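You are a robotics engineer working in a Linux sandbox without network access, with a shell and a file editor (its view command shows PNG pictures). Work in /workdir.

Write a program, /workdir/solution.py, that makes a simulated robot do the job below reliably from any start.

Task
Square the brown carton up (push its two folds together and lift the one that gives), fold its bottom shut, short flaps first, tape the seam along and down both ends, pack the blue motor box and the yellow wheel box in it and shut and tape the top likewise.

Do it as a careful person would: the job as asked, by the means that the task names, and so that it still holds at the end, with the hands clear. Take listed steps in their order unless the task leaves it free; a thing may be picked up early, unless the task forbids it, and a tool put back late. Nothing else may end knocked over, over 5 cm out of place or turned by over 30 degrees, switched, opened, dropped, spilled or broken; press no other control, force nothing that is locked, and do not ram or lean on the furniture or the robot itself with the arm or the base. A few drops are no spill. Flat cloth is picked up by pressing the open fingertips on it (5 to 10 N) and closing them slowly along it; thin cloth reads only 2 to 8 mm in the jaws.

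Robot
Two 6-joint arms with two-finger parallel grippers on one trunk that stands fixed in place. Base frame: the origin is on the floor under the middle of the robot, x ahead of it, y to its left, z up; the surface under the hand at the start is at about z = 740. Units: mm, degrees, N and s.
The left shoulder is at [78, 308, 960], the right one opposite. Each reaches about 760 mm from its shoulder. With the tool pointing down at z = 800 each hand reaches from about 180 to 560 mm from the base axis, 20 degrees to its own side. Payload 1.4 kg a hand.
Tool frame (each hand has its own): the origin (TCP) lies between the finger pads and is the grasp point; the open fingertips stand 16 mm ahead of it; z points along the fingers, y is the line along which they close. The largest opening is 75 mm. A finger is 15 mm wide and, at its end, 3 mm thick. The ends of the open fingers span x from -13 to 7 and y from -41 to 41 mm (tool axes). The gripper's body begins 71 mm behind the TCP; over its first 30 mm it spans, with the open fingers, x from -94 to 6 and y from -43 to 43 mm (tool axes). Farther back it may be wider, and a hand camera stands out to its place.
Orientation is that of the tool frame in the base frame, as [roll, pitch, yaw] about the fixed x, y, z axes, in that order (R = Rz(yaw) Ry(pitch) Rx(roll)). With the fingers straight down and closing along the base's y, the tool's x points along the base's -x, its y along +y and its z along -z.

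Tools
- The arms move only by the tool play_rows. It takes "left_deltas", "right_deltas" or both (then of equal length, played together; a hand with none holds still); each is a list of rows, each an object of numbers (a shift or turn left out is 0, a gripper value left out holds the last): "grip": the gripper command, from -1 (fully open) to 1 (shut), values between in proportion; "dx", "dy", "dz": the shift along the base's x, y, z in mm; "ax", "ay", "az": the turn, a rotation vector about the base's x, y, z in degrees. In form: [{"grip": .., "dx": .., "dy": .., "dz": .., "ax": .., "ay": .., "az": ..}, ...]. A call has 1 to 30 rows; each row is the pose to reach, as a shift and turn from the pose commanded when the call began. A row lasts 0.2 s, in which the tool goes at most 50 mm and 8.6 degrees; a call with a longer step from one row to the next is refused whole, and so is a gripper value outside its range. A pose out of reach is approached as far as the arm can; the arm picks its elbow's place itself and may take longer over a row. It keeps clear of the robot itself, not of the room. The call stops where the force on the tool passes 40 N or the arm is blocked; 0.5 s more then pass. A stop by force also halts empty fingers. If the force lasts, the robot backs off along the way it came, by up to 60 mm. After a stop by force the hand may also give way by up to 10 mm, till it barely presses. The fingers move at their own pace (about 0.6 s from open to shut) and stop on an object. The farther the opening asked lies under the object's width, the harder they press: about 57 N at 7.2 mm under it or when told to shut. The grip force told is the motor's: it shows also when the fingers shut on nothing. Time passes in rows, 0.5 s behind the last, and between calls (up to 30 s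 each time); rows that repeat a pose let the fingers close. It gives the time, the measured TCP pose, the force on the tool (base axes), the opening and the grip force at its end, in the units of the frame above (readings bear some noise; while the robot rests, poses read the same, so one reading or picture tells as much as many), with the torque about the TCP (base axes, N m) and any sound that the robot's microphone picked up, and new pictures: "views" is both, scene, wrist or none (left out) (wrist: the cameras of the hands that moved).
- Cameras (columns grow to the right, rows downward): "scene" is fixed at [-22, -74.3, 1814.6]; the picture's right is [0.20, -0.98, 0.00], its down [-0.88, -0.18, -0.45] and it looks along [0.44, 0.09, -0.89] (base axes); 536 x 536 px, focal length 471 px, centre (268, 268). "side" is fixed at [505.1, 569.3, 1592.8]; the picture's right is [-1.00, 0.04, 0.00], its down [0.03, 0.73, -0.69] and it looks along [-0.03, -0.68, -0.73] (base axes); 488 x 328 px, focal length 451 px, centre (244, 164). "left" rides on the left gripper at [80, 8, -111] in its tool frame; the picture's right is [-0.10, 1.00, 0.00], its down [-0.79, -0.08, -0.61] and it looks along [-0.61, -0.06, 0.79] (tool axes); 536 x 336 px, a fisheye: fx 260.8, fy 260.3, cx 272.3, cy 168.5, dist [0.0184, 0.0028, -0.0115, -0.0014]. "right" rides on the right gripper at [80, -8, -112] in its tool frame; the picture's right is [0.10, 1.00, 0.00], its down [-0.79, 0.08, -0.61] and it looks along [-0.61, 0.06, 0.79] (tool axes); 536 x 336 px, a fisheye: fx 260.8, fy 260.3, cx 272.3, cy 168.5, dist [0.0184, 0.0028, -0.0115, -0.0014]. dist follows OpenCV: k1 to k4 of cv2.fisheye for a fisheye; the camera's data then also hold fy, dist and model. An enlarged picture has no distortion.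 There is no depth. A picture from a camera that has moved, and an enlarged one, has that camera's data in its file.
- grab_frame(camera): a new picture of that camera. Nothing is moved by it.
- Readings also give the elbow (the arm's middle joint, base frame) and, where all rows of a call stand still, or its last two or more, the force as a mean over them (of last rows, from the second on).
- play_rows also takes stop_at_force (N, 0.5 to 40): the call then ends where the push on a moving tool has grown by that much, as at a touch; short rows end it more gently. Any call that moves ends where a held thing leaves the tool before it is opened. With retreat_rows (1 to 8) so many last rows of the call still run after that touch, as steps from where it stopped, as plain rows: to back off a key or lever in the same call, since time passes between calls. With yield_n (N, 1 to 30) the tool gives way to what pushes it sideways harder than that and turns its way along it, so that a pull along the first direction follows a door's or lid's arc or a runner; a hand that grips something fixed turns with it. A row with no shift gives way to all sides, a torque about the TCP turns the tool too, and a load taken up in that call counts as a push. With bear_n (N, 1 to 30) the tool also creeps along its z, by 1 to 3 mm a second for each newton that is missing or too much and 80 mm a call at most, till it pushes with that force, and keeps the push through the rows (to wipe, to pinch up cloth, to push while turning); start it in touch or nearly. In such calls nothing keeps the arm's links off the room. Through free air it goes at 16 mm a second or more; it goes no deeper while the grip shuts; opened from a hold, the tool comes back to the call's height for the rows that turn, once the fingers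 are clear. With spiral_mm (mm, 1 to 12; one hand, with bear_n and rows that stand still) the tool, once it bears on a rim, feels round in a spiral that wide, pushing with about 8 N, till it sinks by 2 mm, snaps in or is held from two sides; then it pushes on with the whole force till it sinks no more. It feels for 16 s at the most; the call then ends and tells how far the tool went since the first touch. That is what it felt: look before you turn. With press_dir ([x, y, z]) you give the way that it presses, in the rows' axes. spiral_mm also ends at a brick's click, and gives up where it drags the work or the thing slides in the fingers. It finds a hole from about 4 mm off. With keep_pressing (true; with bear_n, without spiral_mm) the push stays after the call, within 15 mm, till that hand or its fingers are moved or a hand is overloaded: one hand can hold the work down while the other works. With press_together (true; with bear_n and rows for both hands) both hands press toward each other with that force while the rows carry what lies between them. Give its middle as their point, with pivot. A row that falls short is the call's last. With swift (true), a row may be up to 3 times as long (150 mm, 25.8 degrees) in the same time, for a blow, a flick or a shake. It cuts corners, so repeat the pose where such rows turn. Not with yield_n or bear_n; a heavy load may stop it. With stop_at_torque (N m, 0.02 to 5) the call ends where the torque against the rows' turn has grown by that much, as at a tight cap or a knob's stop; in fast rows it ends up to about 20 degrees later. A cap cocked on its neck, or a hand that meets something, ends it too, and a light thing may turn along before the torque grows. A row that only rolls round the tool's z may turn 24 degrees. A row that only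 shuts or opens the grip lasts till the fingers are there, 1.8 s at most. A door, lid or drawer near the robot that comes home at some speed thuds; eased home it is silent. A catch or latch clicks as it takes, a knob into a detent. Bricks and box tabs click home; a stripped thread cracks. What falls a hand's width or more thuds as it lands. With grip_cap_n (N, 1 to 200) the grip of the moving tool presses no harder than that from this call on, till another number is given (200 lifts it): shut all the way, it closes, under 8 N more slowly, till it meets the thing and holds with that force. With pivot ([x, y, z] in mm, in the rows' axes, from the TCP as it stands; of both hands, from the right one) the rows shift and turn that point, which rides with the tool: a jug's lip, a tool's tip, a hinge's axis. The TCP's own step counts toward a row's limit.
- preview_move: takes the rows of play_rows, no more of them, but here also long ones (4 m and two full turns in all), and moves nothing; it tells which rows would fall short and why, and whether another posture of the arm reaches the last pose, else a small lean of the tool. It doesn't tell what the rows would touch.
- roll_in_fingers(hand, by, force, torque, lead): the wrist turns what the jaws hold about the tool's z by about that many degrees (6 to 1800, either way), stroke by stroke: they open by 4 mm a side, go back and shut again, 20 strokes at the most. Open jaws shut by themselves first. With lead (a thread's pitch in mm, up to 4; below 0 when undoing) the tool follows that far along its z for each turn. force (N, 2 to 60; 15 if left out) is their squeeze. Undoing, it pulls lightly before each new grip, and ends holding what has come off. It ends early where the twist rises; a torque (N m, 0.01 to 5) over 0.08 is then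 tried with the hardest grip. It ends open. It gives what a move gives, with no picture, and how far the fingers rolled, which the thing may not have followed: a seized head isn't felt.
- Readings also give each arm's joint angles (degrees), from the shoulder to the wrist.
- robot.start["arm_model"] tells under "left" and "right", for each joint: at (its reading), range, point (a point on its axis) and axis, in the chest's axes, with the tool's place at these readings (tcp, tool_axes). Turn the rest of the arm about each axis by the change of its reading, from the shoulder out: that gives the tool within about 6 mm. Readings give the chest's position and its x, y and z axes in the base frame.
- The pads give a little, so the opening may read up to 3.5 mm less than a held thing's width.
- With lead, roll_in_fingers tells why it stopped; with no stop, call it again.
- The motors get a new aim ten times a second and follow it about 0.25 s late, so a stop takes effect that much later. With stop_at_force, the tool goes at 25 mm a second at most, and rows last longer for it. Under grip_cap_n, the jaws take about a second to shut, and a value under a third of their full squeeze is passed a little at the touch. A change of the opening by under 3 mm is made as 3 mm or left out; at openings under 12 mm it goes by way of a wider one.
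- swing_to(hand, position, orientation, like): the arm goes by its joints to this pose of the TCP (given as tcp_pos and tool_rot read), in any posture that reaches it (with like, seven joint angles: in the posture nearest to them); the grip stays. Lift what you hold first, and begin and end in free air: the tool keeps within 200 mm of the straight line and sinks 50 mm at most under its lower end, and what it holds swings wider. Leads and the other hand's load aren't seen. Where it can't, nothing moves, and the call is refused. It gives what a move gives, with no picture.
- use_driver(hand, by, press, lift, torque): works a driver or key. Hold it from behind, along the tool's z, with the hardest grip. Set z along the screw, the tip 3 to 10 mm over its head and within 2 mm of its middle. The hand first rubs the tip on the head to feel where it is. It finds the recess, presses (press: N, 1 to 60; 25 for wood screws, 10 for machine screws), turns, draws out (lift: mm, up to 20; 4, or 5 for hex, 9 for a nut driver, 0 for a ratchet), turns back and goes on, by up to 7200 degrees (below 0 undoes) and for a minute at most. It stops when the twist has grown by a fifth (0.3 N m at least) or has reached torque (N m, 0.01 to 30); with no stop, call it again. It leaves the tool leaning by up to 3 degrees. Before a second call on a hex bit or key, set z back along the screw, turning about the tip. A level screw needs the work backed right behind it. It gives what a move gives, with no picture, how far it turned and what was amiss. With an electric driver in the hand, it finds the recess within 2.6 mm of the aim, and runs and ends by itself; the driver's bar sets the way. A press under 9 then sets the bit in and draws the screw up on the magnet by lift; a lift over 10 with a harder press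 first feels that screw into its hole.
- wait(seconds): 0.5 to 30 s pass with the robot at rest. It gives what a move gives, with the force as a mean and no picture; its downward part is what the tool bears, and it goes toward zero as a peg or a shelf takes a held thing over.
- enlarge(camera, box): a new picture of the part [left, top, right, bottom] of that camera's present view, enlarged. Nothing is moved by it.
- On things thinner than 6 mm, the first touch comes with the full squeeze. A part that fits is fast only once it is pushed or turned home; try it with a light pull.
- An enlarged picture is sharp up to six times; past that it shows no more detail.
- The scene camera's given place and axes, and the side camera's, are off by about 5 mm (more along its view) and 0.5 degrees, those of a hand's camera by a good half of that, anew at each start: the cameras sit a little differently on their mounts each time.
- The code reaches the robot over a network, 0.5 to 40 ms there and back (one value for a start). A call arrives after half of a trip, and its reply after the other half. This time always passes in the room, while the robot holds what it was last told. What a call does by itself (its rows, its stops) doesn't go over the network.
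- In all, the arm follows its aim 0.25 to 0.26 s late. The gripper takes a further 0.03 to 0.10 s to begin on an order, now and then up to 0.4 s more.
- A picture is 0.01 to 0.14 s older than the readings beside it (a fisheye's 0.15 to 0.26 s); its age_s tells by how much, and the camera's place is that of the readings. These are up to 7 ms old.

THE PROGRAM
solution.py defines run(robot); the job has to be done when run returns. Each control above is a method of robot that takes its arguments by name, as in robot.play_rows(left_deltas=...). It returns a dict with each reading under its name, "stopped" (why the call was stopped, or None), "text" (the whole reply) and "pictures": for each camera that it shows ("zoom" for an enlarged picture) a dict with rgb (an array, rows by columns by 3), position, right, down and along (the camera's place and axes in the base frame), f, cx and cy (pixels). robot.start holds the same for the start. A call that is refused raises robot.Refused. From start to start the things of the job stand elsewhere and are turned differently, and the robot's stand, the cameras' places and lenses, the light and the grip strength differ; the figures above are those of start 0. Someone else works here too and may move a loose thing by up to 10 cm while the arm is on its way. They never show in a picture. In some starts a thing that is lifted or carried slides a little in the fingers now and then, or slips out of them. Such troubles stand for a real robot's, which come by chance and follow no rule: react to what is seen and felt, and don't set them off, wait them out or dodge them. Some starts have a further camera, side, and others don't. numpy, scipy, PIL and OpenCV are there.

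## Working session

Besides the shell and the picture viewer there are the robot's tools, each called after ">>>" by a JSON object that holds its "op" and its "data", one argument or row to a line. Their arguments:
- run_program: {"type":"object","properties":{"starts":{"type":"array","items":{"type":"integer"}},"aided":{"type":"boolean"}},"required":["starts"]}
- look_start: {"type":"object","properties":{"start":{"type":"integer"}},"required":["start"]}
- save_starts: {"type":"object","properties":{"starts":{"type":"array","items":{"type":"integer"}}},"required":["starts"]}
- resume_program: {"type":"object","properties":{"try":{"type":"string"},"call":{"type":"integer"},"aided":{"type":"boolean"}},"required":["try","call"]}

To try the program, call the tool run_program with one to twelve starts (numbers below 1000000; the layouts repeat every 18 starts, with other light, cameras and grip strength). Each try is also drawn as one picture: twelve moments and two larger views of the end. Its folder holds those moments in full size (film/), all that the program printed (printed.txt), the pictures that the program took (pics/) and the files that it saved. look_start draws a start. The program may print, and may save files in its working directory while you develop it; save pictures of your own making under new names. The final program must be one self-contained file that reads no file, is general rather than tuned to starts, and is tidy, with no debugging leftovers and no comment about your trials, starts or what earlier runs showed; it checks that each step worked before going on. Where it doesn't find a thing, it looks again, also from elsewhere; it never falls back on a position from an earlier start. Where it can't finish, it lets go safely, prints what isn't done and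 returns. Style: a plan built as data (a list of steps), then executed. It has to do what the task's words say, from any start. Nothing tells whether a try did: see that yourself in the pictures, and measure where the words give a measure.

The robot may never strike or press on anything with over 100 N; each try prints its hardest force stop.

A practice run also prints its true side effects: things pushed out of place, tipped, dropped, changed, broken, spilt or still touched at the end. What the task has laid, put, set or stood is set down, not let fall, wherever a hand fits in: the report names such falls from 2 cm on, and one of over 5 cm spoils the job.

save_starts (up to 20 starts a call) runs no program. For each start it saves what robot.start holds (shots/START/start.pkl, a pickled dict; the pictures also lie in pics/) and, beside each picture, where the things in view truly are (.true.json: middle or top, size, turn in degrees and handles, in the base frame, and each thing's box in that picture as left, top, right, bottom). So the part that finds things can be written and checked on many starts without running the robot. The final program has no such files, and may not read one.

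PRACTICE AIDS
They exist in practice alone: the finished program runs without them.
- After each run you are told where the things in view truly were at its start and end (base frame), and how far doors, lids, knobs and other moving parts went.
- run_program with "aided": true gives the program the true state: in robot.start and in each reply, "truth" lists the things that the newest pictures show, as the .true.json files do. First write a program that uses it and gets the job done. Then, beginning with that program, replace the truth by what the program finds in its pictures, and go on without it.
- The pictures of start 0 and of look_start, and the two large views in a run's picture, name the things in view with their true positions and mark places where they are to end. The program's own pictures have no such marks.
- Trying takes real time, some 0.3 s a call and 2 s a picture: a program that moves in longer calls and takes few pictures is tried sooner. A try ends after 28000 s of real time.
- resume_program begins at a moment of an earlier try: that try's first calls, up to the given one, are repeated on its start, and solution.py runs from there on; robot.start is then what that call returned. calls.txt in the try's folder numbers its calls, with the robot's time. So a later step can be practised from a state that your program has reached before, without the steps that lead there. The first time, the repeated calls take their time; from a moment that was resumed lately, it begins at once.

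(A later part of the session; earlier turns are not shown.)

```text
truly, parts that move: brown carton back bottom flap turns from 90 (shut) to 0 (open) degrees: 0 at the start, -1.5 to 0.1 on the way, -1.4 at the end; brown carton right bottom flap turns from 90 (shut) to 0 (open) degrees: -0 at the start, -0 to 161.4 on the way, 98.7 at the end; brown carton back wall turns from 90 (shut) to 0 (open) degrees: 178 at the start, 45 to 178 on the way, 91.5 at the end; brown carton front bottom flap turns from 90 (shut) to 0 (open) degrees: 0 at the start, -1.5 to 1.4 on the way, 1.4 at the end; brown carton left bottom flap turns from 90 (shut) to 0 (open) degrees: 0 at the start, 0 to 141.5 on the way, 86.2 at the end; brown carton back top flap turns from 90 (shut) to 0 (open) degrees: 0 at the start, -0.6 to 5.7 on the way, 0.5 at the end; brown carton left wall turns from 90 (shut) to 0 (open) degrees: 2 at the start, 2 to 135.1 on the way, 88.5 at the end; brown carton front top flap turns from 90 (shut) to 0 (open) degrees: 0 at the start, 0 to 2.7 on the way, 1 at the end
GAVE UP in 7

start 25: the program ran to its end; ended at 1795 s after 1074 calls; force stops 0; side effects: none; picture: runs/068_start25/film.png
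truly, at the start (base frame, mm): blue motor box middle [584.0, 368.0, 764.0], turned -155.0 degrees; brown carton inside top [456.0, 68.0, 828.0], turned -86.0 degrees; yellow wheel box middle [373.0, 344.0, 760.0], turned -115.0 degrees; brown carton back bottom flap middle [418.0, -105.0, 752.0], turned to 0.0 degrees (shut 90.0, open 0.0); brown carton front bottom flap middle [407.0, 65.0, 742.0], turned to 0.0 degrees (shut 90.0, open 0.0); brown carton left bottom flap middle [408.0, 100.0, 749.0], turned to 0.0 degrees (shut 90.0, open 0.0); brown carton back wall middle [512.0, -98.0, 752.0], turned to 178.0 degrees (shut 90.0, open 0.0); brown carton left wall middle [498.0, 106.0, 749.0], turned to 2.0 degrees (shut 90.0, open 0.0); brown carton back top flap middle [606.0, -92.0, 752.0], turned to 0.0 degrees (shut 90.0, open 0.0); brown carton front top flap middle [594.0, 78.0, 742.0], turned to 0.0 degrees (shut 90.0, open 0.0); brown carton left top flap middle [588.0, 112.0, 749.0], turned to 0.0 degrees (shut 90.0, open 0.0); red tape gun middle [499.0, -362.0, 769.0], turned 10.0 degrees
truly, at the end (base frame, mm): brown carton middle [358.0, -19.0, 876.0], turned -86.0 degrees; blue motor box middle [452.0, 472.0, 764.0], turned -154.0 degrees; brown carton inside top [445.0, -13.0, 921.0], turned -86.0 degrees; yellow wheel box middle [373.0, 344.0, 760.0], turned -115.0 degrees; brown carton left bottom flap middle [434.0, 76.0, 966.0], turned to 1.5 degrees (shut 90.0, open 0.0); brown carton right bottom flap middle [448.0, -165.0, 966.0], turned to 1.5 degrees (shut 90.0, open 0.0); brown carton left wall middle [434.0, 77.0, 876.0], turned to 68.6 degrees (shut 90.0, open 0.0); brown carton front bottom flap middle [358.0, -19.0, 970.0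], turned to 0.1 degrees (shut 90.0, open 0.0); brown carton right wall middle [448.0, -166.0, 876.0], turned to 68.6 degrees (shut 90.0, open 0.0); brown carton left top flap middle [434.0, 76.0, 787.0], turned to 1.2 degrees (shut 90.0, open 0.0); red tape gun middle [499.0, -362.0, 769.0], turned 10.0 degrees; brown carton right top flap middle [448.0, -166.0, 787.0], turned to -0.0 degrees (shut 90.0, open 0.0); brown carton back bottom flap middle [523.0, -70.0, 970.0], turned to 0.4 degrees (shut 90.0, open 0.0); brown carton front top flap middle [358.0, -19.0, 783.0], turned to 0.5 degrees (shut 90.0, open 0.0); brown carton back wall middle [524.0, -70.0, 876.0], turned to 111.4 degrees (shut 90.0, open 0.0)
truly, parts that move: brown carton back bottom flap turns from 90 (shut) to 0 (open) degrees: 0 at the start, 0 to 0.5 on the way, 0.4 at the end; brown carton front bottom flap turns from 90 (shut) to 0 (open) degrees: 0 at the start, 0 to 0.1 on the way, 0.1 at the end; brown carton left bottom flap turns from 90 (shut) to 0 (open) degrees: 0 at the start, 0 to 1.6 on the way, 1.5 at the end; brown carton back wall turns from 90 (shut) to 0 (open) degrees: 178 at the start, 45 to 178 on the way, 111.4 at the end; brown carton left wall turns from 90 (shut) to 0 (open) degrees: 2 at the start, 2 to 135 on the way, 68.6 at the end; brown carton back top flap turns from 90 (shut) to 0 (open) degrees: 0 at the start, -0.4 to 0.2 on the way, 0.2 at the end; brown carton front top flap turns from 90 (shut) to 0 (open) degrees: 0 at the start, 0 to 0.5 on the way, 0.5 at the end; brown carton left top flap turns from 90 (shut) to 0 (open) degrees: 0 at the start, 0 to 5.5 on the way, 1.2 at the end
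GAVE UP in 7

start 26: the program ran to its end; ended at 989 s after 573 calls; force stops 2, the hardest at 49 N; side effects: none; picture: runs/068_start26/film.png
truly, at the start (base frame, mm): brown carton middle [400.0, -209.0, 742.0], turned -135.0 degrees; blue motor box middle [642.0, -71.0, 764.0], turned -25.0 degrees; brown carton inside top [368.0, -177.0, 828.0], turned -135.0 degrees; yellow wheel box middle [535.0, -119.0, 760.0], turned -45.0 degrees; brown carton back wall middle [279.0, -329.0, 752.0], turned to 178.0 degrees (shut 90.0, open 0.0); brown carton back bottom flap middle [213.0, -262.0, 752.0], turned to 0.0 degrees (shut 90.0, open 0.0); brown carton back top flap middle [346.0, -395.0, 752.0], turned to 0.0 degrees (shut 90.0, open 0.0); brown carton left wall middle [424.0, -184.0, 749.0], turned to 2.0 degrees (shut 90.0, open 0.0); brown carton front bottom flap middle [333.0, -142.0, 742.0], turned to 0.0 degrees (shut 90.0, open 0.0); brown carton front top flap middle [466.0, -275.0, 742.0], turned to 0.0 degrees (shut 90.0, open 0.0); brown carton left bottom flap middle [361.0, -120.0, 749.0], turned to 0.0 degrees (shut 90.0, open 0.0); brown carton left top flap middle [488.0, -247.0, 749.0], turned to 0.0 degrees (shut 90.0, open 0.0); leaflet middle [551.0, -480.0, 873.0], turned -135.0 degrees; red tape gun middle [112.0, -530.0, 769.0], turned -35.0 degrees
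truly, at the end (base frame, mm): brown carton middle [388.0, -43.0, 876.0], turned -84.0 degrees; blue motor box middle [169.0, -751.0, 764.0], turned -57.0 degrees; brown carton inside top [474.0, -34.0, 921.0], turned -84.0 degrees; yellow wheel box middle [46.0, -724.0, 760.0], turned -93.0 degrees; brown carton left bottom flap middle [459.0, 44.0, 961.0], turned to 29.2 degrees (shut 90.0, open 0.0); brown carton right bottom flap middle [487.0, -170.0, 966.0], turned to 9.8 degrees (shut 90.0, open 0.0); brown carton left wall middle [462.0, 65.0, 876.0], turned to 75.2 degrees (shut 90.0, open 0.0); brown carton right wall middle [486.0, -177.0, 876.0], turned to 75.2 degrees (shut 90.0, open 0.0); brown carton front bottom flap middle [377.0, -44.0, 969.0], turned to -15.0 degrees (shut 90.0, open 0.0); red tape gun middle [112.0, -530.0, 769.0], turned -35.0 degrees; leaflet middle [551.0, -480.0, 873.0], turned -135.0 degrees; brown carton left top flap middle [462.0, 64.0, 786.0], turned to 1.3 degrees (shut 90.0, open 0.0); brown carton right top flap middle [485.0, -178.0, 786.0], turned to -1.3 degrees (shut 90.0, open 0.0); brown carton front top flap middle [385.0, -43.0, 783.0], turned to -4.2 degrees (shut 90.0, open 0.0); brown carton back bottom flap middle [560.0, -69.0, 970.0], turned to -0.8 degrees (shut 90.0, open 0.0); brown carton back wall middle [560.0, -69.0, 876.0], turned to 104.8 degrees (shut 90.0, open 0.0)
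truly, parts that move: brown carton back wall turns from 90 (shut) to 0 (open) degrees: 178 at the start, 45 to 178 on the way, 104.8 at the end; brown carton back bottom flap turns from 90 (shut) to 0 (open) degrees: 0 at the start, -9.1 to 0 on the way, -0.8 at the end; brown carton back top flap turns from 90 (shut) to 0 (open) degrees: 0 at the start, 0 to 18.5 on the way, 6.2 at the end; brown carton left wall turns from 90 (shut) to 0 (open) degrees: 2 at the start, 2 to 135 on the way, 75.2 at the end; brown carton front bottom flap turns from 90 (shut) to 0 (open) degrees: 0 at the start, -32.6 to 0.1 on the way, -15 at the end; brown carton front top flap turns from 90 (shut) to 0 (open) degrees: 0 at the start, -17.4 to 1.3 on the way, -4.2 at the end; brown carton left bottom flap turns from 90 (shut) to 0 (open) degrees: 0 at the start, 0 to 55.7 on the way, 29.2 at the end; brown carton left top flap turns from 90 (shut) to 0 (open) degrees: 0 at the start, 0 to 2.2 on the way, 1.3 at the end
GAVE UP in 7

start 28: the program ran to its end; ended at 758 s after 455 calls; force stops 2, the hardest at 48 N; side effects: none; picture: runs/068_start28/film.png
truly, at the start (base frame, mm): brown carton middle [329.0, -138.0, 742.0], turned -135.0 degrees; blue motor box middle [629.0, -71.0, 764.0], turned -54.0 degrees; brown carton inside top [297.0, -106.0, 828.0], turned -135.0 degrees; yellow wheel box middle [393.0, 88.0, 760.0], turned 136.0 degrees; leaflet middle [480.0, -409.0, 873.0], turned -135.0 degrees; brown carton front top flap middle [395.0, -204.0, 742.0], turned to 0.0 degrees (shut 90.0, open 0.0); brown carton back top flap middle [275.0, -324.0, 752.0], turned to 0.0 degrees (shut 90.0, open 0.0); brown carton left top flap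 middle [417.0, -177.0, 749.0], turned to 0.0 degrees (shut 90.0, open 0.0); brown carton left wall middle [354.0, -113.0, 749.0], turned to 2.0 degrees (shut 90.0, open 0.0); brown carton back wall middle [209.0, -258.0, 752.0], turned to 178.0 degrees (shut 90.0, open 0.0); brown carton front bottom flap middle [262.0, -72.0, 742.0], turned to 0.0 degrees (shut 90.0, open 0.0); brown carton left bottom flap middle [290.0, -49.0, 749.0], turned to 0.0 degrees (shut 90.0, open 0.0); brown carton back bottom flap middle [142.0, -192.0, 752.0], turned to 0.0 degrees (shut 90.0, open 0.0); red tape gun middle [41.0, -460.0, 769.0], turned -35.0 degrees
truly, at the end (base frame, mm): brown carton middle [504.0, 132.0, 742.0], turned -80.0 degrees; blue motor box middle [238.0, -621.0, 764.0], turned -62.0 degrees; brown carton inside top [460.0, 124.0, 828.0], turned -80.0 degrees; yellow wheel box middle [65.0, -722.0, 760.0], turned 89.0 degrees; leaflet middle [492.0, -419.0, 873.0], turned -138.0 degrees; brown carton left bottom flap middle [409.0, 151.0, 749.0], turned to 0.1 degrees (shut 90.0, open 0.0); red tape gun middle [41.0, -460.0, 769.0], turned -35.0 degrees; brown carton front bottom flap middle [411.0, 116.0, 742.0], turned to 0.1 degrees (shut 90.0, open 0.0); brown carton left wall middle [498.0, 167.0, 749.0], turned to 2.0 degrees (shut 90.0, open 0.0); brown carton right bottom flap middle [452.0, -85.0, 745.0], turned to -0.1 degrees (shut 90.0, open 0.0); brown carton back bottom flap middle [441.0, -51.0, 751.0], turned to 0.4 degrees (shut 90.0, open 0.0); brown carton left top flap middle [586.0, 183.0, 749.0], turned to 0.0 degrees (shut 90.0, open 0.0)
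truly, parts that move: brown carton front top flap turns from 90 (shut) to 0 (open) degrees: 0 at the start, 0 to 0.1 on the way, 0.1 at the end; brown carton back top flap turns from 90 (shut) to 0 (open) degrees: 0 at the start, -3.9 to 0 on the way, -0.7 at the end; brown carton left top flap turns from 90 (shut) to 0 (open) degrees: 0 at the start, 0 to 0 on the way, 0 at the end; brown carton left wall turns from 90 (shut) to 0 (open) degrees: 2 at the start, 2 to 2 on the way, 2 at the end; brown carton back wall turns from 90 (shut) to 0 (open) degrees: 178 at the start, 178 to 178 on the way, 178 at the end; brown carton front bottom flap turns from 90 (shut) to 0 (open) degrees: 0 at the start, 0 to 0.2 on the way, 0.1 at the end; brown carton left bottom flap turns from 90 (shut) to 0 (open) degrees: 0 at the start, 0 to 0.3 on the way, 0.1 at the end; brown carton back bottom flap turns from 90 (shut) to 0 (open) degrees: 0 at the start, 0 to 0.5 on the way, 0.4 at the end
GAVE UP in 4

start 32: the program ran to its end; ended at 714 s after 405 calls; force stops 4, the hardest at 52 N; side effects: none; picture: runs/068_start32/film.png
truly, at the start (base frame, mm): brown carton middle [293.0, -173.0, 742.0], turned -135.0 degrees; blue motor box middle [461.0, -76.0, 764.0], turned 36.0 degrees; brown carton inside top [262.0, -142.0, 828.0], turned -135.0 degrees; yellow wheel box middle [556.0, 36.0, 760.0], turned 117.0 degrees; brown carton left top flap middle [382.0, -212.0, 749.0], turned to 0.0 degrees (shut 90.0, open 0.0); brown carton front top flap middle [360.0, -240.0, 742.0], turned to 0.0 degrees (shut 90.0, open 0.0); brown carton left wall middle [318.0, -148.0, 749.0], turned to 2.0 degrees (shut 90.0, open 0.0); brown carton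 back top flap middle [240.0, -360.0, 752.0], turned to 0.0 degrees (shut 90.0, open 0.0); brown carton back wall middle [173.0, -293.0, 752.0], turned to 178.0 degrees (shut 90.0, open 0.0); brown carton left bottom flap middle [255.0, -85.0, 749.0], turned to 0.0 degrees (shut 90.0, open 0.0); brown carton front bottom flap middle [227.0, -107.0, 742.0], turned to 0.0 degrees (shut 90.0, open 0.0); leaflet middle [445.0, -445.0, 873.0], turned -135.0 degrees; brown carton back bottom flap middle [107.0, -227.0, 752.0], turned to 0.0 degrees (shut 90.0, open 0.0); red tape gun middle [6.0, -495.0, 769.0], turned -35.0 degrees
truly, at the end (base frame, mm): brown carton middle [492.0, 99.0, 742.0], turned -82.0 degrees; blue motor box middle [208.0, -660.0, 764.0], turned -69.0 degrees; brown carton inside top [448.0, 93.0, 829.0], turned -82.0 degrees; yellow wheel box middle [-10.0, -709.0, 760.0], turned 79.0 degrees; leaflet middle [445.0, -445.0, 873.0], turned -135.0 degrees; brown carton left bottom flap middle [398.0, 121.0, 748.0], turned to 0.2 degrees (shut 90.0, open 0.0); red tape gun middle [6.0, -495.0, 769.0], turned -35.0 degrees; brown carton front bottom flap middle [399.0, 86.0, 742.0], turned to 0.0 degrees (shut 90.0, open 0.0); brown carton left wall middle [487.0, 134.0, 749.0], turned to 2.0 degrees (shut 90.0, open 0.0); brown carton right bottom flap middle [433.0, -117.0, 745.0], turned to -0.1 degrees (shut 90.0, open 0.0); brown carton back bottom flap middle [424.0, -82.0, 751.0], turned to 0.5 degrees (shut 90.0, open 0.0); brown carton left top flap middle [576.0, 147.0, 749.0], turned to 0.0 degrees (shut 90.0, open 0.0)
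truly, parts that move: brown carton left top flap turns from 90 (shut) to 0 (open) degrees: 0 at the start, 0 to 0 on the way, 0 at the end; brown carton front top flap turns from 90 (shut) to 0 (open) degrees: 0 at the start, 0 to 0 on the way, 0 at the end; brown carton left wall turns from 90 (shut) to 0 (open) degrees: 2 at the start, 2 to 2 on the way, 2 at the end; brown carton back top flap turns from 90 (shut) to 0 (open) degrees: 0 at the start, 0 to 0 on the way, 0 at the end; brown carton back wall turns from 90 (shut) to 0 (open) degrees: 178 at the start, 178 to 178 on the way, 178 at the end; brown carton left bottom flap turns from 90 (shut) to 0 (open) degrees: 0 at the start, 0 to 0.3 on the way, 0.2 at the end; brown carton front bottom flap turns from 90 (shut) to 0 (open) degrees: 0 at the start, 0 to 0.1 on the way, 0 at the end; brown carton back bottom flap turns from 90 (shut) to 0 (open) degrees: 0 at the start, 0 to 0.5 on the way, 0.5 at the end
GAVE UP in 5

start 33: the program ran to its end; ended at 1048 s after 697 calls; force stops 0; side effects: none; picture: runs/068_start33/film.png
truly, at the start (base frame, mm): blue motor box middle [746.0, -37.0, 764.0], turned -169.0 degrees; brown carton inside top [439.0, -106.0, 828.0], turned -135.0 degrees; yellow wheel box middle [548.0, 136.0, 760.0], turned 106.0 degrees; brown carton back bottom flap middle [284.0, -192.0, 752.0], turned to 0.0 degrees (shut 90.0, open 0.0); brown carton back wall middle [350.0, -258.0, 752.0], turned to 178.0 degrees (shut 90.0, open 0.0); brown carton right bottom flap middle [262.0, -219.0, 745.0], turned to -0.0 degrees (shut 90.0, open 0.0); brown carton back top flap middle [416.0, -324.0, 752.0], turned to 0.0 degrees (shut 90.0, open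 0.0); brown carton front bottom flap middle [404.0, -72.0, 742.0], turned to 0.0 degrees (shut 90.0, open 0.0); brown carton left bottom flap middle [431.0, -49.0, 749.0], turned to 0.0 degrees (shut 90.0, open 0.0); brown carton left wall middle [495.0, -113.0, 749.0], turned to 2.0 degrees (shut 90.0, open 0.0); brown carton front top flap middle [537.0, -204.0, 742.0], turned to 0.0 degrees (shut 90.0, open 0.0); brown carton left top flap middle [559.0, -177.0, 749.0], turned to 0.0 degrees (shut 90.0, open 0.0); red tape gun middle [182.0, -460.0, 769.0], turned -35.0 degrees; leaflet middle [621.0, -409.0, 873.0], turned -135.0 degrees
truly, at the end (base frame, mm): brown carton middle [344.0, -101.0, 876.0], turned -38.0 degrees; blue motor box middle [285.0, -701.0, 764.0], turned 142.0 degrees; brown carton inside top [398.0, -33.0, 921.0], turned -38.0 degrees; yellow wheel box middle [158.0, -702.0, 760.0], turned 104.0 degrees; brown carton left bottom flap middle [331.0, 2.0, 966.0], turned to 4.3 degrees (shut 90.0, open 0.0); brown carton left wall middle [330.0, 5.0, 876.0], turned to 58.2 degrees (shut 90.0, open 0.0); red tape gun middle [182.0, -460.0, 769.0], turned -35.0 degrees; brown carton front bottom flap middle [344.0, -102.0, 970.0], turned to -1.4 degrees (shut 90.0, open 0.0); brown carton left top flap middle [331.0, 5.0, 786.0], turned to 1.0 degrees (shut 90.0, open 0.0); brown carton right bottom flap middle [520.0, -145.0, 966.0], turned to 2.3 degrees (shut 90.0, open 0.0); brown carton back bottom flap middle [513.0, -31.0, 969.0], turned to -14.3 degrees (shut 90.0, open 0.0); brown carton right wall middle [521.0, -146.0, 876.0], turned to 58.2 degrees (shut 90.0, open 0.0); brown carton back wall middle [506.0, -40.0, 876.0],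 turned to 121.8 degrees (shut 90.0, open 0.0); leaflet middle [621.0, -409.0, 873.0], turned -135.0 degrees; brown carton front top flap middle [342.0, -105.0, 783.0], turned to -6.4 degrees (shut 90.0, open 0.0)
truly, parts that move: brown carton back bottom flap turns from 90 (shut) to 0 (open) degrees: 0 at the start, -36.8 to 0 on the way, -14.3 at the end; brown carton back wall turns from 90 (shut) to 0 (open) degrees: 178 at the start, 45 to 178 on the way, 121.8 at the end; brown carton right bottom flap turns from 90 (shut) to 0 (open) degrees: -0 at the start, -1.8 to 2.3 on the way, 2.3 at the end; brown carton back top flap turns from 90 (shut) to 0 (open) degrees: 0 at the start, -1.4 to 2.4 on the way, 1.1 at the end; brown carton front bottom flap turns from 90 (shut) to 0 (open) degrees: 0 at the start, -13.2 to 0.2 on the way, -1.4 at the end; brown carton left bottom flap turns from 90 (shut) to 0 (open) degrees: 0 at the start, 0 to 7.7 on the way, 4.3 at the end; brown carton left wall turns from 90 (shut) to 0 (open) degrees: 2 at the start, 2 to 135.1 on the way, 58.2 at the end; brown carton front top flap turns from 90 (shut) to 0 (open) degrees: 0 at the start, -17.1 to 0.5 on the way, -6.4 at the end
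GAVE UP in 7

start 34: the program ran to its end; ended at 675 s after 351 calls; force stops 0; side effects: none; picture: runs/068_start34/film.png
truly, at the start (base frame, mm): brown carton middle [484.0, -53.0, 742.0], turned -119.0 degrees; blue motor box middle [709.0, -88.0, 764.0], turned 30.0 degrees; brown carton inside top [445.0, -31.0, 828.0], turned -119.0 degrees; yellow wheel box middle [697.0, 83.0, 760.0], turned -89.0 degrees; brown carton back bottom flap middle [319.0, -155.0, 752.0], turned to 0.0 degrees (shut 90.0, open 0.0); brown carton back wall middle [401.0, -201.0, 752.0], turned to 178.0 degrees (shut 90.0, open 0.0); brown carton right bottom flap middle [305.0, -188.0, 745.0], turned to -0.0 degrees (shut 90.0, open 0.0); brown carton back top flap middle [483.0, -247.0, 752.0], turned to 0.0 degrees (shut 90.0, open 0.0); brown carton front bottom flap middle [402.0, -7.0, 742.0], turned to 0.0 degrees (shut 90.0, open 0.0); brown carton left bottom flap middle [423.0, 21.0, 749.0], turned to 0.0 degrees (shut 90.0, open 0.0); brown carton left wall middle [501.0, -22.0, 749.0], turned to 2.0 degrees (shut 90.0, open 0.0); red tape gun middle [248.0, -452.0, 769.0], turned -18.0 degrees; brown carton front top flap middle [566.0, -99.0, 742.0], turned to 0.0 degrees (shut 90.0, open 0.0); brown carton left top flap middle [580.0, -66.0, 749.0], turned to 0.0 degrees (shut 90.0, open 0.0); leaflet middle [657.0, -445.0, 873.0], turned -135.0 degrees
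truly, at the end (base frame, mm): brown carton middle [385.0, -95.0, 876.0], turned -104.0 degrees; blue motor box middle [264.0, -673.0, 764.0], turned -61.0 degrees; brown carton inside top [469.0, -117.0, 921.0], turned -104.0 degrees; yellow wheel box middle [19.0, -566.0, 760.0], turned 82.0 degrees; red tape gun middle [248.0, -452.0, 769.0], turned -18.0 degrees; brown carton right wall middle [438.0, -238.0, 876.0], turned to 87.7 degrees (shut 90.0, open 0.0); brown carton right bottom flap middle [450.0, -197.0, 918.0], turned to 96.9 degrees (shut 90.0, open 0.0); brown carton right top flap middle [438.0, -238.0, 787.0], turned to -0.0 degrees (shut 90.0, open 0.0); brown carton front bottom flap middle [386.0, -96.0, 970.0], turned to 1.3 degrees (shut 90.0, open 0.0); brown carton left wall middle [498.0, -2.0, 876.0], turned to 87.7 degrees (shut 90.0, open 0.0); brown carton left bottom flap middle [486.0, -43.0, 919.0], turned to 96.3 degrees (shut 90.0, open 0.0); brown carton back bottom flap middle [553.0, -145.0, 970.0], turned to -1.4 degrees (shut 90.0, open 0.0); brown carton front top flap middle [385.0, -95.0, 783.0], turned to 0.7 degrees (shut 90.0, open 0.0); brown carton back wall middle [552.0, -144.0, 876.0], turned to 92.3 degrees (shut 90.0, open 0.0); brown carton left top flap middle [498.0, -2.0, 787.0], turned to 0.0 degrees (shut 90.0, open 0.0); leaflet middle [657.0, -445.0, 873.0], turned -135.0 degrees
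truly, parts that move: brown carton back bottom flap turns from 90 (shut) to 0 (open) degrees: 0 at the start, -1.5 to 0.2 on the way, -1.4 at the end; brown carton back wall turns from 90 (shut) to 0 (open) degrees: 178 at the start, 45 to 178 on the way, 92.3 at the end; brown carton right bottom flap turns from 90 (shut) to 0 (open) degrees: -0 at the start, -0 to 152.7 on the way, 96.9 at the end; brown carton back top flap turns from 90 (shut) to 0 (open) degrees: 0 at the start, 0 to 0.8 on the way, 0.7 at the end; brown carton front bottom flap turns from 90 (shut) to 0 (open) degrees: 0 at the start, -1.5 to 1.3 on the way, 1.3 at the end; brown carton left bottom flap turns from 90 (shut) to 0 (open) degrees: 0 at the start, 0 to 148.6 on the way, 96.3 at the end; brown carton left wall turns from 90 (shut) to 0 (open) degrees: 2 at the start, 2 to 135 on the way, 87.7 at the end; brown carton front top flap turns from 90 (shut) to 0 (open) degrees: 0 at the start, 0 to 6.6 on the way, 0.7 at the end
GAVE UP in 7
```

```bash
cd /workdir; ls runs | tail -30; wc -l src/*.py
```

```text
064_start49
064_start6
064_start7
064_start8
065_start0
066_start0
067_start18
067_start19
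067_start21
067_start22
067_start23
067_start24
067_start25
067_start27
067_start31
067_start33
067_start34
067_start35
068_start18
068_start19
068_start20
068_start21
068_start22
068_start24
068_start25
068_start26
068_start28
068_start32
068_start33
068_start34
   120 src/10_geometry.py
   117 src/20_arm.py
   128 src/30_plan.py
    87 src/40_hands.py
   244 src/50_things.py
   264 src/55_sight.py
   123 src/56_calibration.py
    35 src/58_eyes.py
   328 src/60_strokes.py
   166 src/65_places.py
   696 src/70_job.py
  2308 total
```

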